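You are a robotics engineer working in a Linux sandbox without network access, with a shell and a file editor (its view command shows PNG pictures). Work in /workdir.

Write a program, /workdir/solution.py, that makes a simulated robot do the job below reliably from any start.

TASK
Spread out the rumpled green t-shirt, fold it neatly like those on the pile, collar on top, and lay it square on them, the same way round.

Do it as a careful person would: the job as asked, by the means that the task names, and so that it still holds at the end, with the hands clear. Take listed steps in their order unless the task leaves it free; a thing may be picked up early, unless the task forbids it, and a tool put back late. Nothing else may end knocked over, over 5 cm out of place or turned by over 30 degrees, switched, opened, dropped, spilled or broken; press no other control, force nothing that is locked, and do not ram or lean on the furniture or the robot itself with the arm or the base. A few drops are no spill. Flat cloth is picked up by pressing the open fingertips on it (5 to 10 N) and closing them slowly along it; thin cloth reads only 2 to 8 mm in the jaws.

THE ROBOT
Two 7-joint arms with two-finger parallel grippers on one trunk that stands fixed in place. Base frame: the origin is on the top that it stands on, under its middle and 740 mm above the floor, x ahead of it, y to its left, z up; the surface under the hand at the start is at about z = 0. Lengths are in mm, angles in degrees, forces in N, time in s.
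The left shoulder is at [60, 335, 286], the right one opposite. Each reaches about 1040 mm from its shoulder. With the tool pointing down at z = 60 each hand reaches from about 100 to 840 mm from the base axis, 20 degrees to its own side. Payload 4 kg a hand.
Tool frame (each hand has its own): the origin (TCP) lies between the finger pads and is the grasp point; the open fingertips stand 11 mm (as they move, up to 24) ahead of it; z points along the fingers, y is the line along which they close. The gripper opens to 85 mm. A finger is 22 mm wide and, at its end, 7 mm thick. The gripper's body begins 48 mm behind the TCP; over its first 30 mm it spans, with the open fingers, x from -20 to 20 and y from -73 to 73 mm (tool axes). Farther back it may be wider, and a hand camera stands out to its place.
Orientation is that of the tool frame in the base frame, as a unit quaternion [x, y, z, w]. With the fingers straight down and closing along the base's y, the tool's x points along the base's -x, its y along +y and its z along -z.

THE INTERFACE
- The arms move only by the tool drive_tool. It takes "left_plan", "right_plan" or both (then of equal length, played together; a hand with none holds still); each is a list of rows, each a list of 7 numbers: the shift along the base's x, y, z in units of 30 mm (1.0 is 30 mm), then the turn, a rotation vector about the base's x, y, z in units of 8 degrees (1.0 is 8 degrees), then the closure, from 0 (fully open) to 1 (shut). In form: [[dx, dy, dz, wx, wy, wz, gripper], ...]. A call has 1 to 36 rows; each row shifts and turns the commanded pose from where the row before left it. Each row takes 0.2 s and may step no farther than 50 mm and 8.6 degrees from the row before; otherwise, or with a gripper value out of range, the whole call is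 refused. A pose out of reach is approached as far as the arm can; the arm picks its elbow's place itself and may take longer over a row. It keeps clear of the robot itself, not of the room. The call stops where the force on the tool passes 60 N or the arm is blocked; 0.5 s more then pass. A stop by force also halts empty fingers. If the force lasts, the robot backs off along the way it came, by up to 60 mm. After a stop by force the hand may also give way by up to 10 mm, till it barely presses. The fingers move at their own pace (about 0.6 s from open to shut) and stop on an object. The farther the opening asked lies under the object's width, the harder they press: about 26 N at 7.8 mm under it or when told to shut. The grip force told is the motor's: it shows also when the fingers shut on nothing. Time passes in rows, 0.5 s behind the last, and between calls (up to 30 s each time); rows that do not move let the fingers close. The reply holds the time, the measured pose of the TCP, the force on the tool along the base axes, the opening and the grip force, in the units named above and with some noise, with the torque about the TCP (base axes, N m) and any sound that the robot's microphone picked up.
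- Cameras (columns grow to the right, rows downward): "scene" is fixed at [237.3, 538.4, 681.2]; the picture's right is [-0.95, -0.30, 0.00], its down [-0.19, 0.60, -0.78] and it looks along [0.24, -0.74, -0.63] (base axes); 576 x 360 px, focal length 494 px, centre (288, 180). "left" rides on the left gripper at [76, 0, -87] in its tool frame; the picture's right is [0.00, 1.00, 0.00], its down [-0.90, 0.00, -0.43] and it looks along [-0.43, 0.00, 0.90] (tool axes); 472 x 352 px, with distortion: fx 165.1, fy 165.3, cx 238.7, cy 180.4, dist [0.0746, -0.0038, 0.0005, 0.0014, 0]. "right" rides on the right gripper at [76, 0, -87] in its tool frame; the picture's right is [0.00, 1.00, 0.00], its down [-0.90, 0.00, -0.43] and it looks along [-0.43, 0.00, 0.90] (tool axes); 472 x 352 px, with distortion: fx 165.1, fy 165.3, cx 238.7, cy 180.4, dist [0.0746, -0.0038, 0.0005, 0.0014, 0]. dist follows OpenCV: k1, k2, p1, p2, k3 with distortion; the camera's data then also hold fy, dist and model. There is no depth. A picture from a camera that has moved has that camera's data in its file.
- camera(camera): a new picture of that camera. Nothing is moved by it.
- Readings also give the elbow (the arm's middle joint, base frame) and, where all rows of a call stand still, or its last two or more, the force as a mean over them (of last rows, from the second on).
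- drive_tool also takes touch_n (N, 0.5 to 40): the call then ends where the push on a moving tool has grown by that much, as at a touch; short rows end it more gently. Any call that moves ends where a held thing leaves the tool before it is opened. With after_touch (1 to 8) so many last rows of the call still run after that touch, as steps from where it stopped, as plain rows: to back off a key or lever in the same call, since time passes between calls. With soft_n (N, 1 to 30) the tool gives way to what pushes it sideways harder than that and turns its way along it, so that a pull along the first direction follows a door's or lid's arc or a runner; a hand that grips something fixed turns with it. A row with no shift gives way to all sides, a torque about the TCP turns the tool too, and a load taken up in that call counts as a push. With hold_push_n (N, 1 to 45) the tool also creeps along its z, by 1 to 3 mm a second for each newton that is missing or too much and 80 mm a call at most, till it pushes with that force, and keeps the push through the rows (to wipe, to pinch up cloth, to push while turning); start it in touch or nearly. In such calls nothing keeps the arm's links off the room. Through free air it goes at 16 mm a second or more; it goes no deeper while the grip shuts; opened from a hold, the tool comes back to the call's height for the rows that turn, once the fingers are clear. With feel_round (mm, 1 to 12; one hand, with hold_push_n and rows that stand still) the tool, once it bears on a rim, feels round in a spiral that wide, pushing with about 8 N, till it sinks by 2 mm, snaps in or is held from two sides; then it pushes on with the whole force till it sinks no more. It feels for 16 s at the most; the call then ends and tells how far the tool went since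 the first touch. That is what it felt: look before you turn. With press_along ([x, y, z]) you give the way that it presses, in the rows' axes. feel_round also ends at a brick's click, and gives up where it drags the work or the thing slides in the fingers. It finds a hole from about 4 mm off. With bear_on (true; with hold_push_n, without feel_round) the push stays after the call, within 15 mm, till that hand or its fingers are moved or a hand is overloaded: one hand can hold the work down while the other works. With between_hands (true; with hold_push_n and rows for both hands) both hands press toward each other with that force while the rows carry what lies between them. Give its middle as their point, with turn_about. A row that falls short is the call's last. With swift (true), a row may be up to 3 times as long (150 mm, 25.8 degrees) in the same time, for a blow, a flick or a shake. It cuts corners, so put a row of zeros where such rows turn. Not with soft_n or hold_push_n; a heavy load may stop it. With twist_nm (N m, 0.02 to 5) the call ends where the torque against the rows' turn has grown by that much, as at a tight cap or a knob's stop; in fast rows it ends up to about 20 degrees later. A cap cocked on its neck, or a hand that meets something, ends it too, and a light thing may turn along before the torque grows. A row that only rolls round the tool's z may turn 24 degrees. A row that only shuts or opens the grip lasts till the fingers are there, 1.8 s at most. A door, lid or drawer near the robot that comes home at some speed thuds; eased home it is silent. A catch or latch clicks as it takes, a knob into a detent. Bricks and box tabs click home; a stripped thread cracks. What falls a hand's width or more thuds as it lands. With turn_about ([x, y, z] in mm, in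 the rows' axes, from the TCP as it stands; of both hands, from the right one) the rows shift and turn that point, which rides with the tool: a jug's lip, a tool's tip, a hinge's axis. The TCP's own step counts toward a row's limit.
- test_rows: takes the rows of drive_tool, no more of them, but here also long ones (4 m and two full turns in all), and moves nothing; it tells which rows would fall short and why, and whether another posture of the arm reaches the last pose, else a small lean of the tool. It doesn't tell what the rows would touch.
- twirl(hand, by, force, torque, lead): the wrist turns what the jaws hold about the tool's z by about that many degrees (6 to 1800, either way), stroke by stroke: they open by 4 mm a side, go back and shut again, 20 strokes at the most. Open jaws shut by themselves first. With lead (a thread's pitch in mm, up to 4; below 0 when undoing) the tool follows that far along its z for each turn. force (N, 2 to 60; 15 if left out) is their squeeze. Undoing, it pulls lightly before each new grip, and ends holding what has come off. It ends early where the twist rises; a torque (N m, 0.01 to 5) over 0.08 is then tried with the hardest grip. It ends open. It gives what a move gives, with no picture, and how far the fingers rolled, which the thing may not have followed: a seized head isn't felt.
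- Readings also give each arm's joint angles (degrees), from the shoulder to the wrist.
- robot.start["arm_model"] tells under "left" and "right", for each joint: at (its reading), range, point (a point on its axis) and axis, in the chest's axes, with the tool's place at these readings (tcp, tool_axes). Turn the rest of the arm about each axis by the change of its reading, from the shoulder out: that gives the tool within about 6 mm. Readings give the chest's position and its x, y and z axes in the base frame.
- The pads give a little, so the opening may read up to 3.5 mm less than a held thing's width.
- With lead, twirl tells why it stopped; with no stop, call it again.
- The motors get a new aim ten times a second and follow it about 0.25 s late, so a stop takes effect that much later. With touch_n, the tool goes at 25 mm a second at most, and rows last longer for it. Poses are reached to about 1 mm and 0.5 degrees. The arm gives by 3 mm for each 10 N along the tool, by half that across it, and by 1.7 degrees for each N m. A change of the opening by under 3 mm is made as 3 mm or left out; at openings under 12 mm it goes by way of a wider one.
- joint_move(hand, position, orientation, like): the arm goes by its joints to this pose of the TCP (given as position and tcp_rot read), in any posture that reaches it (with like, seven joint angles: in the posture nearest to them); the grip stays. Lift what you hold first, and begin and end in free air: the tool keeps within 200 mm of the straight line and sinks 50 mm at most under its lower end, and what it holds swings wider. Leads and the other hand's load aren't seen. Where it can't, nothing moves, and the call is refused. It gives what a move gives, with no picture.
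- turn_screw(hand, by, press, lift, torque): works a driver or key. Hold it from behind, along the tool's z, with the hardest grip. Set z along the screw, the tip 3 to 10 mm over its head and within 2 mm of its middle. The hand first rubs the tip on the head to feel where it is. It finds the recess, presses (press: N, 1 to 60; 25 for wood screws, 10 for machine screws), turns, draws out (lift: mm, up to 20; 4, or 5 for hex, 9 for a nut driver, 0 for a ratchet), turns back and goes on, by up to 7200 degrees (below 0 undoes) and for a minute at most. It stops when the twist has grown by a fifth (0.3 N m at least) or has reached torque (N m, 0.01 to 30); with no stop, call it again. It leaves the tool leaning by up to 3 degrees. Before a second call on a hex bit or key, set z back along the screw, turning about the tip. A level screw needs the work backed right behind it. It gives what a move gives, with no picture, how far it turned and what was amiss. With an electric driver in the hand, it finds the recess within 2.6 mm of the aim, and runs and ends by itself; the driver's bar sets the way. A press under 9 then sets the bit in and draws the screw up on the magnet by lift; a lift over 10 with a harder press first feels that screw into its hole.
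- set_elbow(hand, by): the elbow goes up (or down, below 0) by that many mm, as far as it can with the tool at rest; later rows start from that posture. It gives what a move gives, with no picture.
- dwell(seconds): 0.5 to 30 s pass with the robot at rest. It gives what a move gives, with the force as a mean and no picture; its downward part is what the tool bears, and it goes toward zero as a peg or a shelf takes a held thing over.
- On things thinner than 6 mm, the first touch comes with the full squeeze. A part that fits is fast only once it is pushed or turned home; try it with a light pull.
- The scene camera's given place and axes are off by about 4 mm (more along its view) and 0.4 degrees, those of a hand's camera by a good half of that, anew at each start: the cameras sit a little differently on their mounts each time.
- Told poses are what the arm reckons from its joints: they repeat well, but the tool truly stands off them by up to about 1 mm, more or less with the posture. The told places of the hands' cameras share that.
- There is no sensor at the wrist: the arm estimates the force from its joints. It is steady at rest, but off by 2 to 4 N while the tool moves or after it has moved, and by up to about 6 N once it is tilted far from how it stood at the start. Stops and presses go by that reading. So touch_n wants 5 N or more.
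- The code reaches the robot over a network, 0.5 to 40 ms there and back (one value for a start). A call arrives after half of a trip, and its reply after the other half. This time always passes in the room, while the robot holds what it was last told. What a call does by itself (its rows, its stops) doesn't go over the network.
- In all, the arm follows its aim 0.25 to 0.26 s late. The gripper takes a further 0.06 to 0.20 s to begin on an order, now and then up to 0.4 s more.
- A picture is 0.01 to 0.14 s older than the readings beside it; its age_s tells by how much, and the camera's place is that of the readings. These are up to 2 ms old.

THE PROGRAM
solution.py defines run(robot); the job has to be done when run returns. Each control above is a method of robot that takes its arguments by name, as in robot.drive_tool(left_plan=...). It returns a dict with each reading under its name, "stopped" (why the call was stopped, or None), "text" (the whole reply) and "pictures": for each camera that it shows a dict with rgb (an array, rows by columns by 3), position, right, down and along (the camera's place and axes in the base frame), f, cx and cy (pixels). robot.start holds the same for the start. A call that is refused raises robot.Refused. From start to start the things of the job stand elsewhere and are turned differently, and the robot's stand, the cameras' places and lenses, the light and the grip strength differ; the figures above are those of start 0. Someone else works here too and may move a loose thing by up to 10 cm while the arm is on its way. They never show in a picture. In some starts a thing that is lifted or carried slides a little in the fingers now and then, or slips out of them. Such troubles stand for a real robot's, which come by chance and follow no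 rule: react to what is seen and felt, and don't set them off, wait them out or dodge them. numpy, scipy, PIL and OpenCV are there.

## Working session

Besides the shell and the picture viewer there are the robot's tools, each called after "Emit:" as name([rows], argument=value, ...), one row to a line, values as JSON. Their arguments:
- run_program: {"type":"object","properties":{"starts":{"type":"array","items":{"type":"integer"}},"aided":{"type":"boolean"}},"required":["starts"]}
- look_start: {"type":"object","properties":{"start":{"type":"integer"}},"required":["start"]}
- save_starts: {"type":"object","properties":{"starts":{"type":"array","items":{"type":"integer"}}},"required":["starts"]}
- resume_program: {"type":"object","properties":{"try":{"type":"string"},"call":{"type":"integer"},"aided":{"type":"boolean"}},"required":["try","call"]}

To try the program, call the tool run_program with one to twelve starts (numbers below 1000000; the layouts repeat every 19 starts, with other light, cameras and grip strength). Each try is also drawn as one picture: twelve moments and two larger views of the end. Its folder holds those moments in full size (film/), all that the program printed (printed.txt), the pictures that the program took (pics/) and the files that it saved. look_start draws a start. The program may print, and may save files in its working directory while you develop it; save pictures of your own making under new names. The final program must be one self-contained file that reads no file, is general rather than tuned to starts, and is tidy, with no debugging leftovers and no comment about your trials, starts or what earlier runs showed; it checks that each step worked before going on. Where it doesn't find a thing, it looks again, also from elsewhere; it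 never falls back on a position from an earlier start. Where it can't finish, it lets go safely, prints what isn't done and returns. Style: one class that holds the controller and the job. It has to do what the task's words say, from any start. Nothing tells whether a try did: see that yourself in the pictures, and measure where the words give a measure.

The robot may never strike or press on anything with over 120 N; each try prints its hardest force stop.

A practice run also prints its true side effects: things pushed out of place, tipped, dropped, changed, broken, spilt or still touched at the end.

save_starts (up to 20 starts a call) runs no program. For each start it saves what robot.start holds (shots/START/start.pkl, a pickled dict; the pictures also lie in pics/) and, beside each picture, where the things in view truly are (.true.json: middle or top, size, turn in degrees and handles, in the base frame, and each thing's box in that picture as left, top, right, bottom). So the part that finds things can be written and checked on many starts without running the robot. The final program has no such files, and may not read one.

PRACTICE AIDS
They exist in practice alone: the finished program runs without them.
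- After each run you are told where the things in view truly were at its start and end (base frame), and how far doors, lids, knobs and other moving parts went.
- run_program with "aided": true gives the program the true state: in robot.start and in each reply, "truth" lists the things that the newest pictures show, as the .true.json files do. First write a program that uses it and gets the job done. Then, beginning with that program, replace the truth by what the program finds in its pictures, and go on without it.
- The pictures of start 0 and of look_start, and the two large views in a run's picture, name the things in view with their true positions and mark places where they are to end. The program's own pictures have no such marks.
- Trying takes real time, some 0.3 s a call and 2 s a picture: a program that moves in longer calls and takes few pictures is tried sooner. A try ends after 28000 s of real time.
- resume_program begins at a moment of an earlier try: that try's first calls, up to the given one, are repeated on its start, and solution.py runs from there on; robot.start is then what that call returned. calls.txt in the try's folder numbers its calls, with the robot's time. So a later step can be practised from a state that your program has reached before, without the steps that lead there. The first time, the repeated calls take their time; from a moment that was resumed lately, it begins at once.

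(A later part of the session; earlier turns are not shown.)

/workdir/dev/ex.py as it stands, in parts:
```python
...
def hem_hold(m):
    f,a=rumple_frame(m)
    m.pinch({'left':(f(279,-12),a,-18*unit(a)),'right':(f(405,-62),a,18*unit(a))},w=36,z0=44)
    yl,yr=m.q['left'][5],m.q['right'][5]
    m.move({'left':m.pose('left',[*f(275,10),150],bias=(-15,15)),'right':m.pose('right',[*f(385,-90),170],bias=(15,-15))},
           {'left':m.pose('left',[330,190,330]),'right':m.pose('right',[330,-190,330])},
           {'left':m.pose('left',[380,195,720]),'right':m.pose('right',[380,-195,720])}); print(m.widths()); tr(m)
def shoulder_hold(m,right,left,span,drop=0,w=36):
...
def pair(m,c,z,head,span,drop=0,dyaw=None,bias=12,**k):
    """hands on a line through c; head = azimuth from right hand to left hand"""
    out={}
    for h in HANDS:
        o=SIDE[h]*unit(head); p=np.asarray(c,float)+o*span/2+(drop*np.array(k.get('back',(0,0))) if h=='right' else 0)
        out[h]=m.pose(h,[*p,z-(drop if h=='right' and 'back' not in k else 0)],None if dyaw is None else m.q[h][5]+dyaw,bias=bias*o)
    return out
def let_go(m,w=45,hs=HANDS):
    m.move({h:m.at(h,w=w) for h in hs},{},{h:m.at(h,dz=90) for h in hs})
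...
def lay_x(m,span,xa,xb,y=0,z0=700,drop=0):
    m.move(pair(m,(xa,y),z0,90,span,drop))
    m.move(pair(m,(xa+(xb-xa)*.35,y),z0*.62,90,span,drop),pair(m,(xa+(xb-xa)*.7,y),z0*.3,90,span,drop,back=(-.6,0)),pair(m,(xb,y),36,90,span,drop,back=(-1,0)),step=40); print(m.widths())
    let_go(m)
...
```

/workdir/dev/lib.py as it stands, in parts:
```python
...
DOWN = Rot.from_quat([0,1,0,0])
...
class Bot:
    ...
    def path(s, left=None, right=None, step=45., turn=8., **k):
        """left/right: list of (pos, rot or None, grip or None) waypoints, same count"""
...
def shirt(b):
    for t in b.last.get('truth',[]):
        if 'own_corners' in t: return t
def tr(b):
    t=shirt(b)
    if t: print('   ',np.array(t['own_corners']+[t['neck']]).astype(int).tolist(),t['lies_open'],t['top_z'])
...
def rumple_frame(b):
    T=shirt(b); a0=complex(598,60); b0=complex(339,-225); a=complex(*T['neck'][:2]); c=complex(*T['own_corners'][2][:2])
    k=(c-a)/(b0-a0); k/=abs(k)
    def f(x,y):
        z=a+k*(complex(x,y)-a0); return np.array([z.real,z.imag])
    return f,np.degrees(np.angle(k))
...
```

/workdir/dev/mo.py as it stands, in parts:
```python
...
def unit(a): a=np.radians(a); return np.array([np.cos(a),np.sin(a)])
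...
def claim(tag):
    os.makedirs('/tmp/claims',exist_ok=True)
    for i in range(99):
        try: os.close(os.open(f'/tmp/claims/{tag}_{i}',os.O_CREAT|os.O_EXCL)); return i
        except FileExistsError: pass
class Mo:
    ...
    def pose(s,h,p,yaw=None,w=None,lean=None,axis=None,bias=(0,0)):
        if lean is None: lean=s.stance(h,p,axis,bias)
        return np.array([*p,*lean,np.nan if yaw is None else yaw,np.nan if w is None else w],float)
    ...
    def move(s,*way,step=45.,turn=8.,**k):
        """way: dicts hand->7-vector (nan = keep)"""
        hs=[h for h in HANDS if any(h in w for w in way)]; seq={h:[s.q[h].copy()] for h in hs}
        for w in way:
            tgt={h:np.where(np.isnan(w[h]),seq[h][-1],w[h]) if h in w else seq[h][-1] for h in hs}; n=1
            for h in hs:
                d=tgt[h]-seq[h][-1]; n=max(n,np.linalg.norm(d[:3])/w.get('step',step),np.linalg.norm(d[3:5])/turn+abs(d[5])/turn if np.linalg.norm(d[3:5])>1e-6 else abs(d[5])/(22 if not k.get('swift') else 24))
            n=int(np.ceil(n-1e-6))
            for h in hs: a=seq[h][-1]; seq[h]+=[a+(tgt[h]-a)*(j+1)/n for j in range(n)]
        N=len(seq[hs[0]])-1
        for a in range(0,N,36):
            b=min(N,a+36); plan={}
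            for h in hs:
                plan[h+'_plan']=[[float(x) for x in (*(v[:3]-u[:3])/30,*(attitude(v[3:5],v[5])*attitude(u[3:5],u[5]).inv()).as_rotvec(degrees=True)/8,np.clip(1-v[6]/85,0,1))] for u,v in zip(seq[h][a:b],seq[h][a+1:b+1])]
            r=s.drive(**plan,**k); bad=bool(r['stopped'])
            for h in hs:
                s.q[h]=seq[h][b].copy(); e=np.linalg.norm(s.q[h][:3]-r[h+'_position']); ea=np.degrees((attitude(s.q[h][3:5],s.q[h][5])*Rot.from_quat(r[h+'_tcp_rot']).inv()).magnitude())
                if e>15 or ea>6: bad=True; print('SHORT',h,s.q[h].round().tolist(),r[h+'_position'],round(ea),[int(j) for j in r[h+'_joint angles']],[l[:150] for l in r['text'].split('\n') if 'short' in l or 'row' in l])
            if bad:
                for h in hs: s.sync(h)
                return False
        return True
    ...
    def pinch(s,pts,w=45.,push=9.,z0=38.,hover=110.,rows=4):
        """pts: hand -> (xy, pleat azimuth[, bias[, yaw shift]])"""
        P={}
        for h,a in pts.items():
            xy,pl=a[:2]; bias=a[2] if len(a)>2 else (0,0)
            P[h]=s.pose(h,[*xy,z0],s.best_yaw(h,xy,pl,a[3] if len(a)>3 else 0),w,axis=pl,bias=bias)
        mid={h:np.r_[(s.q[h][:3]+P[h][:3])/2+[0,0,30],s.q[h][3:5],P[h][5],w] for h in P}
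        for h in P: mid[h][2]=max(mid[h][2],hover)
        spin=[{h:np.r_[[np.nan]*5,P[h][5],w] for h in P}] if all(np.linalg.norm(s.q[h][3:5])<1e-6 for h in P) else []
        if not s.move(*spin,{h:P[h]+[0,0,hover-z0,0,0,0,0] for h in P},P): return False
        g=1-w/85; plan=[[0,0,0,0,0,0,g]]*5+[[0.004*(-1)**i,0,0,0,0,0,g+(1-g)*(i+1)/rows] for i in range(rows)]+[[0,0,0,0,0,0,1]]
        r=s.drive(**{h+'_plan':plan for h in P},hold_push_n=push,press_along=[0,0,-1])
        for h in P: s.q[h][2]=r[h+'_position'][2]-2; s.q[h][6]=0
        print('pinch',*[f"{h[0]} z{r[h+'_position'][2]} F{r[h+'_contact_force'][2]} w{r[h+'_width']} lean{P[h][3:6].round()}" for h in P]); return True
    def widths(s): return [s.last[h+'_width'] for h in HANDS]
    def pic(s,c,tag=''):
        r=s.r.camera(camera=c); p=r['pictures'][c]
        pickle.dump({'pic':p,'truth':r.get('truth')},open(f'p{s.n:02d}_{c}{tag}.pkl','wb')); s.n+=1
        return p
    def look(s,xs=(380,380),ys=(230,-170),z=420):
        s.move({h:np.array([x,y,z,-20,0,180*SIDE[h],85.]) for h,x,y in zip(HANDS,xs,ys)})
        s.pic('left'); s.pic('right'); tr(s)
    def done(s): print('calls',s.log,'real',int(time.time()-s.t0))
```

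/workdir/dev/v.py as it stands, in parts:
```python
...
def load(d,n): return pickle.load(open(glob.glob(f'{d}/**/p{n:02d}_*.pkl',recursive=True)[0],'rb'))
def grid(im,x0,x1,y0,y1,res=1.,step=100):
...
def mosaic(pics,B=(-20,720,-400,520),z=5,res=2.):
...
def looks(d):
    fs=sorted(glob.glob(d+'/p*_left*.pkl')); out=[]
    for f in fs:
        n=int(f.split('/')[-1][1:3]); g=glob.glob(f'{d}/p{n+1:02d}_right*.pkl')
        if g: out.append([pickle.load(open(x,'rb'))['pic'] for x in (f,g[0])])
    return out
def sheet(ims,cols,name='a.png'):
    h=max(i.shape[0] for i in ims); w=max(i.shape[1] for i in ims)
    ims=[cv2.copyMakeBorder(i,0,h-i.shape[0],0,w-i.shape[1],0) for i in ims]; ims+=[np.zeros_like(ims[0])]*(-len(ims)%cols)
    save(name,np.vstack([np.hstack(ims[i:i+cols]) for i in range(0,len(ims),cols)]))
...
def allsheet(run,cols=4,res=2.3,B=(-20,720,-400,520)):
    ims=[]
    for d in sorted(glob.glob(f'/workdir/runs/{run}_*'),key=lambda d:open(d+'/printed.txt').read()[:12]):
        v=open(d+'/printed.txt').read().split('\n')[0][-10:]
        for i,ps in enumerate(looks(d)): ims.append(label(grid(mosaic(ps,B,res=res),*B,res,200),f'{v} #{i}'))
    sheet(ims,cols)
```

Emit:
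run_program(starts=[0,19,38,57,76,95,114,133], aided=true)

```text
start 0: the program ran to its end; ended at 37 s after 9 calls; force stops 0; side effects: none; picture: runs/007_start0/film.png
truly, at the start (base frame, mm): green t-shirt middle [368.0, 57.0, 9.0], its own corners (two of the hem, then the upper outer ends) [[257.0, -39.0, 10.0], [419.0, -54.0, 38.0], [339.0, -225.0, 1.0], [268.0, 67.0, 7.0]], the middle of its top edge [598.0, 60.0, 2.0], 39% lying open; folded green t-shirt middle [345.0, -491.0, 29.0], turned -89.0 degrees; folded green t-shirt middle [363.0, -498.0, 9.0], turned -91.0 degrees
truly, at the end (base frame, mm): green t-shirt middle [387.0, 55.0, 7.0], its own corners (two of the hem, then the upper outer ends) [[28.0, 260.0, 2.0], [67.0, -180.0, 3.0], [539.0, -259.0, 1.0], [447.0, 250.0, 34.0]], the middle of its top edge [630.0, 75.0, 2.0], 77% lying open
variant 7
pinch l z30.3 F10.0 w7.1 lean[-2. 22. 95.] r z28.1 F8.7 w7.5 lean[ -11.  -11. -135.]
[2.7, 3.1]
    [[335, 148, 58], [449, -173, 71], [389, -201, 551], [368, 192, 492], [462, 73, 613]] 0.12 713.0
[2.7, 3.1]
    [[28, 260, 2], [67, -180, 3], [539, -259, 1], [447, 250, 34], [630, 75, 2]] 0.77 41.0
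calls [5.2, 8.1, 4.5, 9.8, 4.7, 1.9, 3.1] real 299

start 19: the program ran to its end; ended at 40 s after 9 calls; force stops 0; side effects: none; picture: runs/007_start19/film.png
truly, at the start (base frame, mm): green t-shirt middle [368.0, 57.0, 9.0], its own corners (two of the hem, then the upper outer ends) [[257.0, -39.0, 10.0], [419.0, -54.0, 38.0], [339.0, -225.0, 1.0], [268.0, 67.0, 7.0]], the middle of its top edge [598.0, 60.0, 2.0], 39% lying open; folded green t-shirt middle [345.0, -491.0, 29.0], turned -89.0 degrees; folded green t-shirt middle [363.0, -498.0, 9.0], turned -91.0 degrees
truly, at the end (base frame, mm): green t-shirt middle [432.0, 115.0, 9.0], its own corners (two of the hem, then the upper outer ends) [[535.0, -152.0, 2.0], [312.0, -169.0, 1.0], [281.0, 201.0, 1.0], [520.0, 221.0, 1.0]], the middle of its top edge [423.0, 393.0, 2.0], 67% lying open
variant 4
pinch l z30.0 F9.7 w3.6 lean[-2. 22. 95.] r z27.8 F9.2 w2.5 lean[ -16.  -16. -135.]
[3.1, 2.0]
    [[346, 213, 51], [394, -113, 44], [403, -110, 451], [373, 41, 473], [427, -9, 650]] 0.12 703.0
[2.8, 2.0]
    [[535, -152, 2], [312, -169, 1], [281, 201, 1], [520, 221, 1], [423, 393, 2]] 0.67 49.0
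calls [5.4, 8.2, 3.7, 8.1, 5.7, 2.9, 5.8] real 290

start 38: the program ran to its end; ended at 57 s after 18 calls; force stops 1, the hardest at 60 N; side effects: none; picture: runs/007_start38/film.png
truly, at the start (base frame, mm): green t-shirt middle [368.0, 57.0, 9.0], its own corners (two of the hem, then the upper outer ends) [[257.0, -39.0, 10.0], [419.0, -54.0, 38.0], [339.0, -225.0, 1.0], [268.0, 67.0, 7.0]], the middle of its top edge [598.0, 60.0, 2.0], 39% lying open; folded green t-shirt middle [345.0, -491.0, 29.0], turned -89.0 degrees; folded green t-shirt middle [363.0, -498.0, 9.0], turned -91.0 degrees
truly, at the end (base frame, mm): green t-shirt middle [432.0, -6.0, 13.0], its own corners (two of the hem, then the upper outer ends) [[597.0, 230.0, 2.0], [265.0, 83.0, 16.0], [201.0, -166.0, 1.0], [639.0, -54.0, 1.0]], the middle of its top edge [437.0, -138.0, 2.0], 57% lying open
variant 2
pinch l z30.2 F8.8 w4.4 lean[-18.   0. 180.] r z33.0 F8.4 w7.5 lean[  18.   -0. -180.]
[3.9, 3.6]
    [[396, 212, 685], [393, -194, 728], [392, -235, 160], [385, 262, 182], [402, 27, 79]] 0.09 748.0
SHORT left [576.0, -147.0, 700.0, -49.0, 52.0, 110.0, 0.0] [560.0, -74.0, 696.9] 12 [-114, -17, -121, 51, -48, 61, 45] ['right hand out of reach, approached as far as the arm can: row 31 (row 31: joint 6 at its end (1 is at the shoulder); short by 3.0 mm and 6.0 degrees)']
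SHORT right [235.0, -267.0, 700.0, -23.0, -0.0, -250.0, 0.0] [248.4, -254.6, 697.8] 38 [83, -25, 36, 47, -2, 117, -104] ['right hand out of reach, approached as far as the arm can: row 31 (row 31: joint 6 at its end (1 is at the shoulder); short by 3.0 mm and 6.0 degrees)']
SHORT left [605.0, 400.0, 36.0, -2.0, 0.0, 119.0, 0.0] [605.2, 188.6, 206.4] 0 [-153, -39, -153, 72, -17, 70, 60] ['right hand out of reach, approached as far as the arm can: row 18 (row 18: the arm would meet the other arm; short by 18.0 mm and 1.0 degrees)']
SHORT right [215.0, 400.0, 36.0, -12.0, -12.0, -238.0, 0.0] [214.7, 173.9, 217.6] 12 [80, 31, 1, 82, 13, 63, -143] ['right hand out of reach, approached as far as the arm can: row 18 (row 18: the arm would meet the other arm; short by 18.0 mm and 1.0 degrees)']
[3.6, 3.1]
    [[598, 230, 2], [264, 85, 15], [201, -167, 1], [639, -54, 1], [437, -138, 2]] 0.57 59.0
STOP stopped in row 7 (right hand): the held thing left the tool; the commanded pose is now the measured 
pinch l z26.8 F2.8 w17.7 lean[  0.  -0. 113.] r z41.3 F3.2 w29.6 lean[   0.   -0. -247.]
STOP stopped in row 11 (right hand): the force on the tool passed its limit at 60 N (the readings are fro
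SHORT left [503.0, 160.0, 264.0, 0.0, 0.0, 113.0, 0.0] [473.1, 146.0, 236.9] 0 [-134, -26, -143, 90, -16, 68, 61] ['stopped in row 11 (right hand): the force on the tool passed its limit at 60 N (the readings are from after the stop); the commanded pose is now the m']
SHORT right [735.0, -374.0, 264.0, -28.0, 0.0, -247.0, 0.0] [667.8, -398.4, 214.8] 3 [14, 33, 37, 91, -42, 43, -26] ['stopped in row 11 (right hand): the force on the tool passed its limit at 60 N (the readings are from after the stop); the commanded pose is now the m']
[0.0, 35.9]
    [[597, 230, 2], [265, 83, 16], [201, -166, 1], [639, -54, 1], [437, -138, 2]] 0.57 59.0
calls [6.5, 8.7, 5.2, 7.0, 5.4, 2.1, 2.7, 3.2, 4.9, 2.8, 2.7, 2.8, 2.8] real 362

start 57: the program ran to its end; ended at 34 s after 9 calls; force stops 0; side effects: none; picture: runs/007_start57/film.png
truly, at the start (base frame, mm): green t-shirt middle [368.0, 57.0, 9.0], its own corners (two of the hem, then the upper outer ends) [[257.0, -39.0, 10.0], [419.0, -54.0, 38.0], [339.0, -225.0, 1.0], [268.0, 67.0, 7.0]], the middle of its top edge [598.0, 60.0, 2.0], 39% lying open; folded green t-shirt middle [345.0, -491.0, 29.0], turned -89.0 degrees; folded green t-shirt middle [363.0, -498.0, 9.0], turned -91.0 degrees
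truly, at the end (base frame, mm): green t-shirt middle [381.0, 8.0, 6.0], its own corners (two of the hem, then the upper outer ends) [[38.0, 203.0, 5.0], [79.0, -201.0, 35.0], [511.0, -223.0, 1.0], [530.0, 222.0, 1.0]], the middle of its top edge [653.0, 8.0, 2.0], 81% lying open
variant 0
pinch l z30.8 F8.7 w7.6 lean[-18.   0. 180.] r z32.4 F9.4 w7.3 lean[  18.   -0. -180.]
[3.6, 3.9]
    [[395, 213, 683], [394, -196, 726], [395, -207, 156], [420, 261, 180], [431, 28, 78]] 0.09 744.0
[3.1, 3.6]
    [[38, 203, 5], [79, -201, 35], [511, -223, 1], [530, 222, 1], [653, 8, 2]] 0.81 37.0
calls [6.4, 8.5, 5.6, 3.5, 5.4, 1.7, 3.3] real 296

start 76: the program ran to its end; ended at 32 s after 9 calls; force stops 0; side effects: none; picture: runs/007_start76/film.png
truly, at the start (base frame, mm): green t-shirt middle [368.0, 57.0, 9.0], its own corners (two of the hem, then the upper outer ends) [[257.0, -39.0, 10.0], [419.0, -54.0, 38.0], [339.0, -225.0, 1.0], [268.0, 67.0, 7.0]], the middle of its top edge [598.0, 60.0, 2.0], 39% lying open; folded green t-shirt middle [345.0, -491.0, 29.0], turned -89.0 degrees
truly, at the end (base frame, mm): green t-shirt middle [382.0, 8.0, 9.0], its own corners (two of the hem, then the upper outer ends) [[42.0, 186.0, 16.0], [56.0, -167.0, 15.0], [495.0, -178.0, 1.0], [435.0, 123.0, 36.0]], the middle of its top edge [689.0, 6.0, 6.0], 67% lying open
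variant 5
pinch l z29.7 F9.2 w6.6 lean[-2. 22. 95.] r z28.1 F8.2 w2.8 lean[ -16.  -16. -135.]
[2.8, 2.1]
    [[360, 166, 44], [426, -136, 41], [455, -122, 457], [370, 26, 481], [444, -6, 657]] 0.1 706.0
[2.8, 1.8]
    [[42, 186, 16], [56, -167, 15], [495, -178, 1], [435, 123, 36], [689, 6, 6]] 0.67 47.0
calls [5.5, 7.9, 3.7, 3.7, 4.8, 2.8, 3.4] real 249

start 95: the program ran to its end; ended at 59 s after 16 calls; force stops 0; side effects: none; picture: runs/007_start95/film.png
truly, at the start (base frame, mm): green t-shirt middle [368.0, 57.0, 9.0], its own corners (two of the hem, then the upper outer ends) [[257.0, -39.0, 10.0], [419.0, -54.0, 38.0], [339.0, -225.0, 1.0], [268.0, 67.0, 7.0]], the middle of its top edge [598.0, 60.0, 2.0], 39% lying open; folded green t-shirt middle [345.0, -491.0, 29.0], turned -89.0 degrees
truly, at the end (base frame, mm): green t-shirt middle [456.0, 77.0, 12.0], its own corners (two of the hem, then the upper outer ends) [[598.0, 414.0, 2.0], [315.0, 383.0, 20.0], [439.0, -63.0, 9.0], [615.0, -29.0, 1.0]], the middle of its top edge [396.0, -139.0, 2.0], 50% lying open
variant 3
pinch l z32.0 F8.8 w8.0 lean[-18.   0. 180.] r z31.3 F8.6 w8.8 lean[  18.   -0. -180.]
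[2.8, 4.5]
    [[390, 204, 684], [389, -193, 726], [358, -217, 164], [371, 179, 173], [406, -8, 73]] 0.09 742.0
SHORT left [576.0, -147.0, 700.0, -49.0, 52.0, 110.0, 0.0] [562.5, -75.8, 697.7] 12 [28, 12, -7, 52, -11, 52, 27] ['right hand out of reach, approached as far as the arm can: row 31 (row 31: joint 6 at its end (1 is at the shoulder); short by 5.0 mm and 7.0 degrees)']
SHORT right [235.0, -267.0, 700.0, -23.0, -0.0, -250.0, 0.0] [250.1, -254.8, 696.4] 36 [91, -27, 31, 48, 8, 117, -111] ['right hand out of reach, approached as far as the arm can: row 31 (row 31: joint 6 at its end (1 is at the shoulder); short by 5.0 mm and 7.0 degrees)']
SHORT left [605.0, 400.0, 36.0, -2.0, 0.0, 119.0, 0.0] [604.1, 370.1, 59.8] 0 [-19, 48, -26, 86, 26, 48, 44] ['right hand out of reach, approached as far as the arm can: row 24 (row 24: the arm would meet the other arm; short by 10.0 mm and 0.0 degrees)']
SHORT right [215.0, 400.0, 36.0, -12.0, -12.0, -239.0, 0.0] [215.1, 362.2, 65.4] 2 [86, 58, 10, 58, 2, 50, -141] ['right hand out of reach, approached as far as the arm can: row 24 (row 24: the arm would meet the other arm; short by 10.0 mm and 0.0 degrees)']
[2.5, 4.0]
    [[596, 413, 3], [236, 367, 38], [191, -99, 1], [615, -29, 1], [397, -138, 2]] 0.74 46.0
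pinch l z26.8 F9.5 w3.5 lean[  6. -45.  97.] r z28.7 F8.3 w4.5 lean[ -0.   2. -83.]
[3.5, 4.0]
    [[598, 414, 2], [315, 383, 20], [439, -63, 9], [615, -29, 1], [396, -139, 2]] 0.5 66.0
calls [6.4, 8.9, 4.9, 7.2, 6.6, 1.7, 4.1, 4.9, 3.9, 4.4, 2.5, 3.6] real 395

start 114: the program ran to its end; ended at 33 s after 9 calls; force stops 0; side effects: none; picture: runs/007_start114/film.png
truly, at the start (base frame, mm): green t-shirt middle [368.0, 57.0, 9.0], its own corners (two of the hem, then the upper outer ends) [[257.0, -39.0, 10.0], [419.0, -54.0, 38.0], [339.0, -225.0, 1.0], [268.0, 67.0, 7.0]], the middle of its top edge [598.0, 60.0, 2.0], 39% lying open; folded green t-shirt middle [345.0, -491.0, 29.0], turned -89.0 degrees; folded green t-shirt middle [363.0, -498.0, 9.0], turned -91.0 degrees
truly, at the end (base frame, mm): green t-shirt middle [469.0, 150.0, 9.0], its own corners (two of the hem, then the upper outer ends) [[571.0, 38.0, 2.0], [288.0, -197.0, 13.0], [153.0, 274.0, 25.0], [600.0, 219.0, 17.0]], the middle of its top edge [521.0, 299.0, 6.0], 61% lying open
variant 6
pinch l z29.4 F9.3 w4.2 lean[-2. 22. 95.] r z27.7 F8.6 w3.0 lean[ -11.  -11. -135.]
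[2.7, 3.0]
    [[313, 201, 60], [449, -176, 78], [395, -203, 548], [400, 157, 480], [452, 71, 610]] 0.11 710.0
SHORT left [610.0, -290.0, 670.0, -48.0, 65.0, 5.0, 0.0] [563.1, -63.8, 668.6] 38 [9, 16, -28, 50, -14, 59, 112] ['right hand out of reach, approached as far as the arm can: row 16 (row 16: joint 6 at its end (1 is at the shoulder); short by 4.0 mm and 5.0 degrees)']
SHORT right [210.0, -290.0, 600.0, -12.0, 48.0, -225.0, 0.0] [247.3, -252.8, 597.3] 82 [-78, 28, -130, 62, 1, 117, -61] ['right hand out of reach, approached as far as the arm can: row 16 (row 16: joint 6 at its end (1 is at the shoulder); short by 4.0 mm and 5.0 degrees)']
SHORT right [210.0, 310.0, 36.0, -12.0, 0.0, -191.0, 0.0] [209.8, 284.2, 58.8] 0 [-87, -58, -152, 63, -12, 59, -82] ['right hand out of reach, approached as far as the arm can: row 25 (row 25: the arm would meet the other arm; short by 35.0 mm and 0.0 degrees)']
[2.3, 2.7]
    [[571, 38, 2], [288, -197, 13], [153, 274, 25], [600, 219, 17], [521, 299, 6]] 0.61 46.0
calls [4.7, 8.0, 4.2, 4.1, 5.5, 2.1, 4.7] real 259

start 133: the program ran to its end; ended at 79 s after 27 calls; force stops 0; side effects: none; picture: runs/007_start133/film.png
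truly, at the start (base frame, mm): green t-shirt middle [368.0, 57.0, 9.0], its own corners (two of the hem, then the upper outer ends) [[257.0, -39.0, 10.0], [419.0, -54.0, 38.0], [339.0, -225.0, 1.0], [268.0, 67.0, 7.0]], the middle of its top edge [598.0, 60.0, 2.0], 39% lying open; folded green t-shirt middle [345.0, -491.0, 29.0], turned -89.0 degrees; folded green t-shirt middle [363.0, -498.0, 9.0], turned -91.0 degrees
truly, at the end (base frame, mm): green t-shirt middle [409.0, 142.0, 13.0], its own corners (two of the hem, then the upper outer ends) [[529.0, 432.0, 11.0], [200.0, 418.0, 23.0], [219.0, 14.0, 1.0], [573.0, 61.0, 1.0]], the middle of its top edge [406.0, -124.0, 2.0], 53% lying open
variant 1
pinch l z31.1 F9.4 w2.3 lean[-18.   0. 180.] r z32.2 F9.6 w4.9 lean[  18.   -0. -180.]
[2.0, 4.0]
    [[387, 195, 696], [398, -197, 728], [417, -243, 155], [385, 242, 176], [402, -1, 65]] 0.11 742.0
SHORT left [576.0, -147.0, 700.0, -49.0, 52.0, 110.0, 0.0] [561.5, -74.5, 698.4] 12 [6, 15, -44, 51, 9, 52, 16] ['right hand out of reach, approached as far as the arm can: row 31 (row 31: joint 6 at its end (1 is at the shoulder); short by 3.0 mm and 6.0 degrees)']
SHORT right [235.0, -267.0, 700.0, -23.0, -0.0, -250.0, 0.0] [248.8, -254.9, 697.3] 37 [85, -25, 35, 48, 0, 117, -106] ['right hand out of reach, approached as far as the arm can: row 31 (row 31: joint 6 at its end (1 is at the shoulder); short by 3.0 mm and 6.0 degrees)']
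SHORT left [605.0, 400.0, 36.0, -2.0, 0.0, 120.0, 0.0] [605.7, 369.2, 60.3] 0 [-20, 49, -28, 85, 28, 49, 43] ['right hand out of reach, approached as far as the arm can: row 24 (row 24: the arm would meet the other arm; short by 10.0 mm and 0.0 degrees)']
SHORT right [215.0, 400.0, 36.0, -12.0, -12.0, -238.0, 0.0] [215.0, 362.2, 66.5] 2 [83, 58, 4, 57, 9, 51, -145] ['right hand out of reach, approached as far as the arm can: row 24 (row 24: the arm would meet the other arm; short by 10.0 mm and 0.0 degrees)']
[2.0, 3.6]
    [[593, 394, 17], [218, 392, 14], [189, -119, 1], [610, -24, 1], [404, -135, 2]] 0.74 58.0
STOP stopped in row 8 (right hand): the held thing left the tool; the commanded pose is now the measured 
pinch l z29.4 F2.7 w8.8 lean[ 0. -0. 90.] r z24.3 F0.6 w7.9 lean[  0.  -0. -90.]
[3.6, 0.0]
    [[550, 413, 15], [229, 400, 13], [190, -117, 1], [573, 61, 1], [412, -132, 2]] 0.62 53.0
pinch l z28.4 F9.7 w3.6 lean[-2. 37. 92.] r z25.8 F8.8 w0.0 lean[ -1.  12. -88.]
[3.6, 0.0]
    [[529, 432, 11], [200, 418, 23], [219, 14, 1], [573, 61, 1], [406, -124, 2]] 0.53 59.0
calls [6.5, 5.2, 5.7, 7.7, 6.1, 2.5, 3.4, 3.9, 3.5, 3.5, 2.9, 1.8, 3.3, 5.1, 6.1, 3.1, 3.1, 1.8, 3.9] real 445
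```

```bash
cd /workdir/dev
python3 -c "
from v import *
allsheet('007',4,2.3)"
```

```text
(no output)
```

View /workdir/dev/a.png

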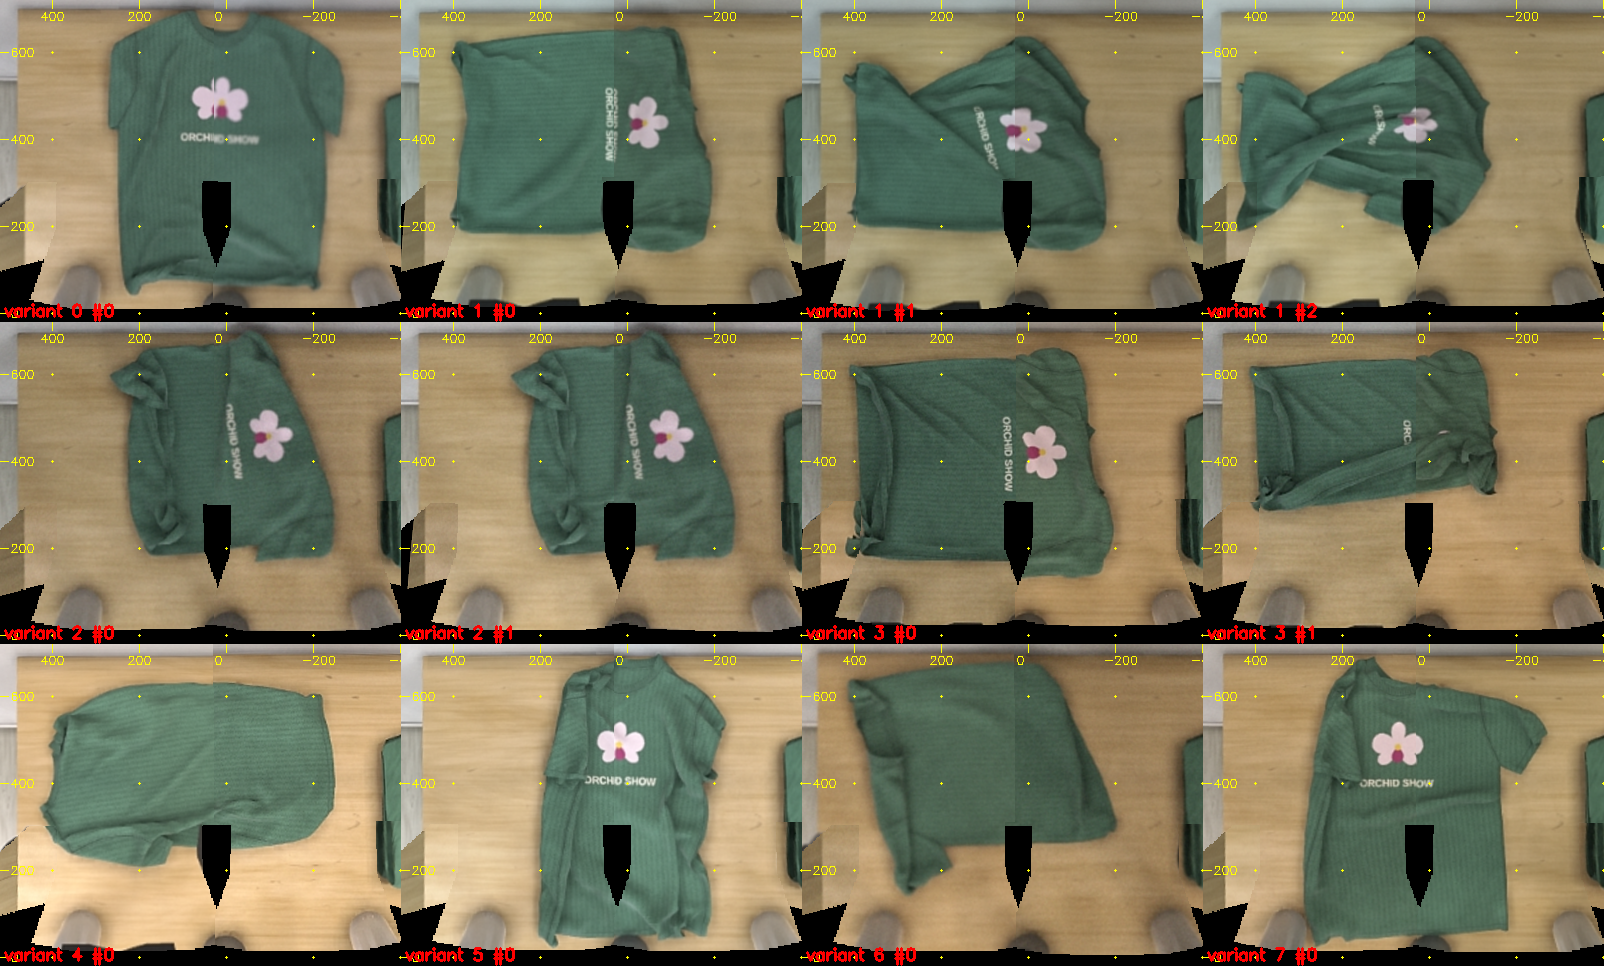

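```bash
cd /workdir/dev
python3 -c "
from v import *
for s in range(19):
    d=pickle.load(open(f'../shots/{s}/start.pkl','rb')); o=[]
    for c in ('left','right'):
        im=d['pictures'][c]['rgb'][:200].reshape(-1,3).astype(float); r=(im[:,1]-im[:,0])/(im[:,1]+im[:,0]+1); b=(im[:,0]-im[:,2])/(im[:,0]+im[:,2]+1)
        G=r>0.12; W=(b>0.15)&~G; w=d['pictures'][c]['rgb'][250:285,215:260].reshape(-1,3).mean(0)
        o.append(f'G{np.median(im[G],0).astype(int)} {np.percentile(r[G],[5,50]).round(2)} W{np.median(im[W],0).astype(int)} {np.median(r[W]):.2f} wall{w.astype(int)}')
    if s%2==1 or s in(0,2): print(s,*o)
"
```

```text
0 G[ 80 104  84] [0.12 0.13] W[179 149 105] -0.09 wall[175 166 158] G[ 78 105  85] [0.13 0.15] W[174 149 104] -0.08 wall[152 146 134]
1 G[ 81 109  92] [0.13 0.15] W[165 142 106] -0.07 wall[153 147 144] G[ 87 124 108] [0.15 0.17] W[187 168 127] -0.05 wall[164 166 164]
2 G[ 76 101  84] [0.13 0.14] W[179 153 109] -0.08 wall[201 196 190] G[70 96 83] [0.13 0.15] W[162 138 102] -0.08 wall[149 145 144]
3 G[67 94 78] [0.15 0.17] W[150 134  97] -0.06 wall[165 170 167] G[ 77 105  86] [0.13 0.15] W[166 142 101] -0.08 wall[154 150 142]
5 G[ 84 111  99] [0.13 0.14] W[191 163 126] -0.08 wall[197 192 195] G[ 86 116 102] [0.13 0.15] W[189 161 124] -0.08 wall[173 167 166]
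7 G[54 73 65] [0.13 0.15] W[131 111  84] -0.08 wall[144 139 143] G[64 87 78] [0.13 0.15] W[144 121  94] -0.09 wall[125 121 123]
9 G[ 83 111  95] [0.13 0.14] W[191 164 123] -0.07 wall[181 176 174] G[ 79 113  97] [0.15 0.17] W[187 167 127] -0.05 wall[165 165 161]
11 G[ 77 103  87] [0.12 0.14] W[178 152 111] -0.08 wall[198 192 188] G[71 95 81] [0.12 0.14] W[169 143 107] -0.08 wall[156 149 145]
13 G[112 146 121] [0.12 0.13] W[249 208 151] -0.08 wall[254 251 241] G[ 83 113  94] [0.13 0.15] W[185 158 114] -0.08 wall[170 165 158]
15 G[ 84 111  94] [0.12 0.14] W[182 155 114] -0.08 wall[187 179 176] G[ 72 101  86] [0.14 0.16] W[162 141 104] -0.07 wall[154 152 149]
17 G[72 96 87] [0.13 0.14] W[174 148 115] -0.08 wall[175 169 176] G[61 85 75] [0.14 0.16] W[144 126  96] -0.07 wall[128 125 125]
```

```bash
cd /workdir/dev; python3 -c "
from v import *
B=(0,720,-330,330)
ims=[grid(mosaic(looks('../runs/007_start%d'%s)[0],B,z=3,res=1.),*B,1.,50) for s in (57,0)]
sheet(ims,2)"
```

```text
(no output)
```

View /workdir/dev/a.png

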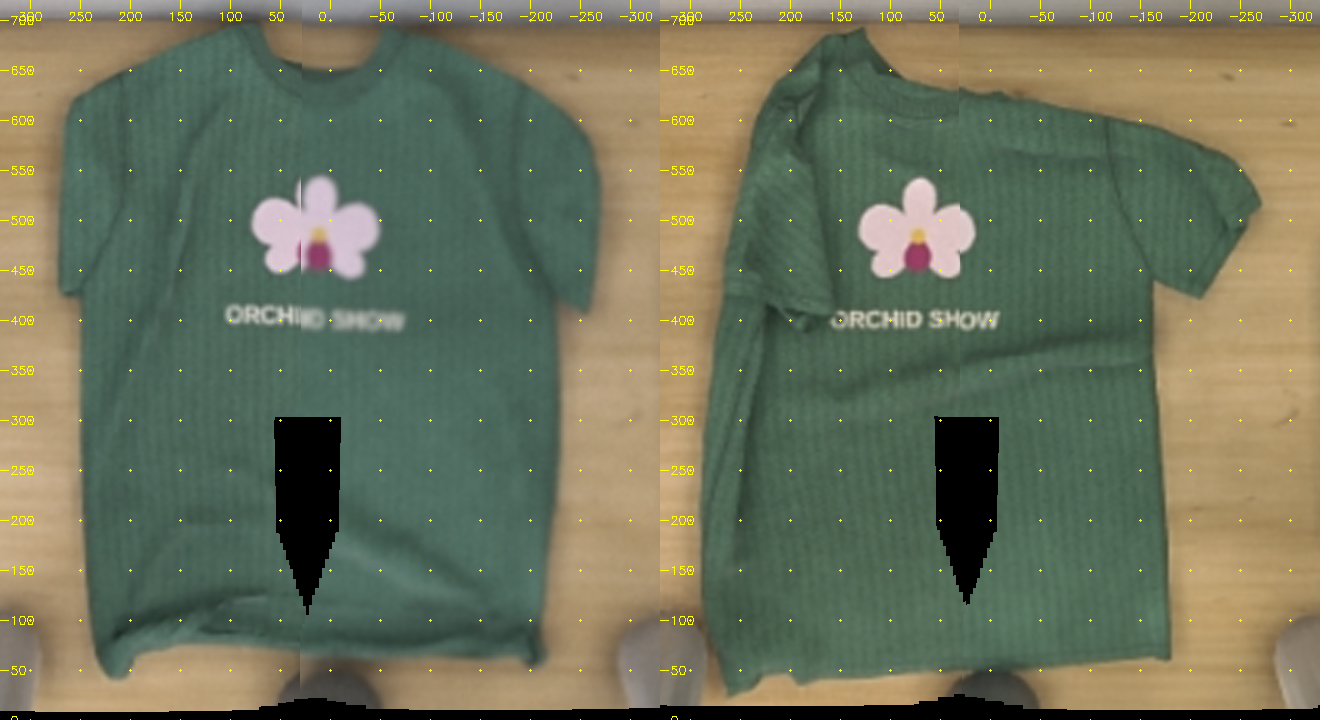

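```bash
cd /workdir; python3 - <<'EOF'
s=open('dev/mo.py').read()
s=s.replace("[[0.004*(-1)**i,0,0,0,0,0,g+(1-g)*(i+1)/rows] for i in range(rows)]+[[0,0,0,0,0,0,1]]","[[0,0,0,0,0,0,g+(1-g)*(i+1)/rows] for i in range(rows)]")
s=s.replace("print('SHORT',h,s.q[h].round().tolist(),r[h+'_position'],round(ea),[int(j) for j in r[h+'_joint angles']],[l[:150] for l in r['text'].split('\\n') if 'short' in l or 'row' in l])","print('SHORT',h[0],s.q[h][:6].astype(int).tolist(),np.array(r[h+'_position']).astype(int).tolist(),round(ea))")
s=s.replace("            if bad:\n","            if bad:\n                print([l.replace('out of reach, approached as far as the arm can','')[:110] for l in r['text'].split('\\n') if 'short' in l])\n")
a=s.index("    def look("); b=s.index("    def done(")
s=s[:a]+'''    def look(s,x=370,y=55,z=450):
        s.move({h:np.array([x,y+190*SIDE[h],z,-4,0,90*SIDE[h],85.]) for h in HANDS})
        s.pic('left'); s.pic('right')
'''+s[b:]
s=s.replace("print('calls',s.log,'real',int(time.time()-s.t0))","print('real',int(time.time()-s.t0))")
s=s.replace("""*[f"{h[0]} z{r[h+'_position'][2]} F{r[h+'_contact_force'][2]} w{r[h+'_width']} lean{P[h][3:6].round()}" for h in P]""","""s.log[-1],*[f"{h[0]} z{r[h+'_position'][2]} F{r[h+'_contact_force'][2]} w{r[h+'_width']}" for h in P]""")
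open('dev/mo.py','w').write(s)
s=open('dev/ex.py').read().replace("; print(m.widths()); tr(m)","")
s+='''
def hold2(m,right,span,drop,dl,dr,ra):
    f,a=rumple_frame(m); left=(485,83)
    m.pinch({'left':(f(*left),a+5,-15*unit(a+5)),'right':(f(*right),a+ra,-22*unit(a+ra),0)},w=40,z0=38)
    yl,yr=m.q['left'][5],m.q['right'][5]; c=f(500,20)
    m.move({'left':m.pose('left',[*f(*left),110],bias=(-15,0)),'right':m.pose('right',[*f(*right),110],bias=(-10,-20))},
           {'left':m.pose('left',[470,c[1]+span/2,300],yl+dl,bias=(-8,8)),'right':m.pose('right',[470,c[1]-span/2,300-drop],yr+dr,bias=(-8,-8))},
           pair(m,(450,0),690,90,span,drop,bias=8))
def lay_back(m,span,x1,drop=0,z0=660,y=0):
    xa=m.wall-30
    m.move(pair(m,(xa-40,y),z0+20,90,span,drop,bias=5),pair(m,(xa,y),z0-30,90,span,drop,bias=5),{})
    m.move(pair(m,(xa+(x1-xa)*.3,y),z0*.65,90,span,drop,bias=5),pair(m,(xa+(x1-xa)*.67,y),z0*.32,90,span,drop,back=(.6,0),bias=5),pair(m,(x1,y),38,90,span,drop,back=(1,0),bias=0),step=40); print(m.widths())
    let_go(m,35)
def reflip(m,lat,x,extra):
    m.pinch({h:((x,10+SIDE[h]*lat),SIDE[h]*115,(0,0)) for h in HANDS},w=40,z0=50)
    y={h:m.q[h][5]-SIDE[h]*(25+extra) for h in HANDS}
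    m.move({h:m.pose(h,[560,SIDE[h]*(lat-3),200],y[h]) for h in HANDS},pair(m,(480,0),690,90,2*lat-6,bias=5))
    lay_back(m,2*lat-6,110,z0=630)
'''
open('dev/ex.py','w').write(s)
EOF
cat > solution.py <<'EOF'
import sys; sys.path.insert(0,'/workdir/dev')
from ex import *
def run(robot):
    m=Mo(robot); k=claim('b'); print('variant',k)
    if k in(0,1): hold2(m,(375,-155),415,70,-95-45*k,57,33); lay_back(m,415,95,70)
    if k in(2,3): hold2(m,(505,-48),280,0,-95-45*(k-2),45+45*(k-2),45); lay_back(m,280,90)
    if k==4: hold2(m,(375,-155),415,70,-80,57,33); lay_x(m,415,100,625,z0=650,drop=70)
    if k in(5,6):
        hem_hold(m); lay_x(m,410,620,75,z0=700); m.look(); reflip(m,210,610,35*(k-5))
    if k==7:
        hem_hold(m); lay_x(m,410,70,670,z0=700)
    m.look(); print(shirt(m)['lies_open']); m.done()
EOF
```

```text
(no output)
```

Emit:
run_program(starts=[0,19,38,57,76,95,114,133], aided=true)

```text
start 0: the program ran to its end; ended at 29 s after 9 calls; force stops 0; side effects: none; picture: runs/008_start0/film.png
truly, at the start (base frame, mm): green t-shirt middle [368.0, 57.0, 9.0], its own corners (two of the hem, then the upper outer ends) [[257.0, -39.0, 10.0], [419.0, -54.0, 38.0], [339.0, -225.0, 1.0], [268.0, 67.0, 7.0]], the middle of its top edge [598.0, 60.0, 2.0], 39% lying open; folded green t-shirt middle [345.0, -491.0, 29.0], turned -89.0 degrees; folded green t-shirt middle [363.0, -498.0, 9.0], turned -91.0 degrees
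truly, at the end (base frame, mm): green t-shirt middle [431.0, 49.0, 10.0], its own corners (two of the hem, then the upper outer ends) [[395.0, 239.0, 2.0], [372.0, -162.0, 2.0], [563.0, -270.0, 4.0], [444.0, 292.0, 19.0]], the middle of its top edge [680.0, 68.0, 2.0], 57% lying open
variant 4
pinch 3.8 l z29.7 F8.5 w3.7 r z27.5 F9.4 w3.7
SHORT l [100, 207, 650, 55, 25, 105] [355, 208, 675] 59
SHORT r [100, -207, 580, 45, -2, -90] [368, -209, 609] 53
['right hand : row 3 (row 3: joint 6 at its end (1 is at the shoulder); short by 15.0 mm and 3.0 degrees)']
[3.1, 3.1]
0.57
real 206

start 19: the program ran to its end; ended at 60 s after 18 calls; force stops 0; side effects: none; picture: runs/008_start19/film.png
truly, at the start (base frame, mm): green t-shirt middle [368.0, 57.0, 9.0], its own corners (two of the hem, then the upper outer ends) [[257.0, -39.0, 10.0], [419.0, -54.0, 38.0], [339.0, -225.0, 1.0], [268.0, 67.0, 7.0]], the middle of its top edge [598.0, 60.0, 2.0], 39% lying open; folded green t-shirt middle [345.0, -491.0, 29.0], turned -89.0 degrees; folded green t-shirt middle [363.0, -498.0, 9.0], turned -91.0 degrees
truly, at the end (base frame, mm): green t-shirt middle [419.0, 200.0, 20.0], its own corners (two of the hem, then the upper outer ends) [[548.0, 282.0, 2.0], [310.0, 90.0, 14.0], [629.0, 230.0, 28.0], [221.0, 276.0, 1.0]], the middle of its top edge [292.0, 251.0, 40.0], 27% lying open
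variant 5
pinch 8.0 l z31.6 F8.9 w8.1 r z32.1 F9.0 w4.5
[3.1, 3.9]
pinch 8.3 l z26.9 F8.5 w2.8 r z26.2 F8.8 w0.0
[2.5, 0.0]
0.27
real 429

start 38: the program ran to its end; ended at 28 s after 9 calls; force stops 0; side effects: show tee is still touched; picture: runs/008_start38/film.png
truly, at the start (base frame, mm): green t-shirt middle [368.0, 57.0, 9.0], its own corners (two of the hem, then the upper outer ends) [[257.0, -39.0, 10.0], [419.0, -54.0, 38.0], [339.0, -225.0, 1.0], [268.0, 67.0, 7.0]], the middle of its top edge [598.0, 60.0, 2.0], 39% lying open; folded green t-shirt middle [345.0, -491.0, 29.0], turned -89.0 degrees; folded green t-shirt middle [363.0, -498.0, 9.0], turned -91.0 degrees
truly, at the end (base frame, mm): green t-shirt middle [336.0, 12.0, 8.0], its own corners (two of the hem, then the upper outer ends) [[670.0, 233.0, 2.0], [681.0, -175.0, 2.0], [289.0, -191.0, 21.0], [192.0, 162.0, 1.0]], the middle of its top edge [47.0, 4.0, 2.0], 75% lying open
variant 2
pinch 4.4 l z28.9 F8.2 w3.6 r z28.5 F7.7 w3.1
[3.1, 2.9]
0.75
real 220

start 57: the program ran to its end; ended at 64 s after 18 calls; force stops 0; side effects: none; picture: runs/008_start57/film.png
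truly, at the start (base frame, mm): green t-shirt middle [368.0, 57.0, 9.0], its own corners (two of the hem, then the upper outer ends) [[257.0, -39.0, 10.0], [419.0, -54.0, 38.0], [339.0, -225.0, 1.0], [268.0, 67.0, 7.0]], the middle of its top edge [598.0, 60.0, 2.0], 39% lying open; folded green t-shirt middle [345.0, -491.0, 29.0], turned -89.0 degrees; folded green t-shirt middle [363.0, -498.0, 9.0], turned -91.0 degrees
truly, at the end (base frame, mm): green t-shirt middle [352.0, -2.0, 7.0], its own corners (two of the hem, then the upper outer ends) [[620.0, 236.0, 2.0], [613.0, -220.0, 1.0], [185.0, -227.0, 4.0], [204.0, 229.0, 1.0]], the middle of its top edge [69.0, -10.0, 2.0], 81% lying open
variant 6
pinch 9.0 l z30.6 F9.2 w4.5 r z31.6 F9.3 w4.5
[3.6, 3.9]
pinch 8.9 l z26.2 F8.1 w2.5 r z26.5 F9.6 w2.5
[2.5, 2.0]
0.81
real 439

start 76: the program ran to its end; ended at 28 s after 9 calls; force stops 0; side effects: none; picture: runs/008_start76/film.png
truly, at the start (base frame, mm): green t-shirt middle [368.0, 57.0, 9.0], its own corners (two of the hem, then the upper outer ends) [[257.0, -39.0, 10.0], [419.0, -54.0, 38.0], [339.0, -225.0, 1.0], [268.0, 67.0, 7.0]], the middle of its top edge [598.0, 60.0, 2.0], 39% lying open; folded green t-shirt middle [345.0, -491.0, 29.0], turned -89.0 degrees
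truly, at the end (base frame, mm): green t-shirt middle [348.0, 3.0, 7.0], its own corners (two of the hem, then the upper outer ends) [[687.0, 215.0, 2.0], [672.0, -180.0, 4.0], [304.0, -162.0, 25.0], [206.0, 180.0, 1.0]], the middle of its top edge [53.0, -10.0, 2.0], 74% lying open
variant 3
pinch 3.5 l z29.3 F9.2 w3.1 r z28.3 F9.8 w3.1
[2.8, 2.8]
0.74
real 209

start 95: the program ran to its end; ended at 40 s after 9 calls; force stops 1, the hardest at 60 N; side effects: none; picture: runs/008_start95/film.png
truly, at the start (base frame, mm): green t-shirt middle [368.0, 57.0, 9.0], its own corners (two of the hem, then the upper outer ends) [[257.0, -39.0, 10.0], [419.0, -54.0, 38.0], [339.0, -225.0, 1.0], [268.0, 67.0, 7.0]], the middle of its top edge [598.0, 60.0, 2.0], 39% lying open; folded green t-shirt middle [345.0, -491.0, 29.0], turned -89.0 degrees
truly, at the end (base frame, mm): green t-shirt middle [375.0, 0.0, 11.0], its own corners (two of the hem, then the upper outer ends) [[635.0, 182.0, 31.0], [676.0, -245.0, 6.0], [229.0, -221.0, 1.0], [250.0, 230.0, 1.0]], the middle of its top edge [312.0, -11.0, 2.0], 63% lying open
variant 7
pinch 8.5 l z32.0 F9.1 w8.0 r z31.4 F9.3 w5.5
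SHORT l [70, 205, 700, 65, 22, 180] [301, 198, 713] 112
SHORT r [70, -205, 700, 65, -22, -180] [300, -197, 712] 111
['left hand : row 6 (row 6: joint 6 at its end (1 is at the shoulder); short by 16.0 mm and 8.0 degrees)', 'right hand : row 6 (row 6: joint 6 at its end (1 is at the shoulder); short by 16.0 mm and 8.0 degrees)']
STOP stopped in row 23 (left hand): the force on the tool passed its limit at 60 N (the readings are from
SHORT l [670, 205, 36, -15, 12, 180] [637, 201, 61] 2
SHORT r [670, -205, 36, -15, -12, -180] [640, -203, 51] 4
[]
[2.5, 4.5]
0.63
real 284

start 114: the program ran to its end; ended at 31 s after 9 calls; force stops 0; side effects: show tee is still touched; picture: runs/008_start114/film.png
truly, at the start (base frame, mm): green t-shirt middle [368.0, 57.0, 9.0], its own corners (two of the hem, then the upper outer ends) [[257.0, -39.0, 10.0], [419.0, -54.0, 38.0], [339.0, -225.0, 1.0], [268.0, 67.0, 7.0]], the middle of its top edge [598.0, 60.0, 2.0], 39% lying open; folded green t-shirt middle [345.0, -491.0, 29.0], turned -89.0 degrees; folded green t-shirt middle [363.0, -498.0, 9.0], turned -91.0 degrees
truly, at the end (base frame, mm): green t-shirt middle [336.0, 46.0, 5.0], its own corners (two of the hem, then the upper outer ends) [[686.0, 282.0, 2.0], [674.0, -174.0, 2.0], [200.0, -263.0, 26.0], [237.0, 278.0, 5.0]], the middle of its top edge [59.0, 67.0, 5.0], 85% lying open
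variant 0
pinch 8.0 l z29.1 F8.8 w3.4 r z27.4 F8.5 w4.2
[2.7, 3.4]
0.85
real 264

start 133: the program ran to its end; ended at 30 s after 9 calls; force stops 0; side effects: show tee is still touched; picture: runs/008_start133/film.png
truly, at the start (base frame, mm): green t-shirt middle [368.0, 57.0, 9.0], its own corners (two of the hem, then the upper outer ends) [[257.0, -39.0, 10.0], [419.0, -54.0, 38.0], [339.0, -225.0, 1.0], [268.0, 67.0, 7.0]], the middle of its top edge [598.0, 60.0, 2.0], 39% lying open; folded green t-shirt middle [345.0, -491.0, 29.0], turned -89.0 degrees; folded green t-shirt middle [363.0, -498.0, 9.0], turned -91.0 degrees
truly, at the end (base frame, mm): green t-shirt middle [339.0, 43.0, 6.0], its own corners (two of the hem, then the upper outer ends) [[655.0, 281.0, 13.0], [663.0, -165.0, 2.0], [150.0, -278.0, 24.0], [274.0, 323.0, 18.0]], the middle of its top edge [56.0, 73.0, 3.0], 82% lying open
variant 1
pinch 5.1 l z29.4 F9.8 w3.6 r z27.6 F10.0 w4.0
[3.2, 3.2]
0.82
real 234
```

```bash
cd /workdir/dev; python3 -c "
from v import *
allsheet('008',4,2.3)"
```

```text
(no output)
```

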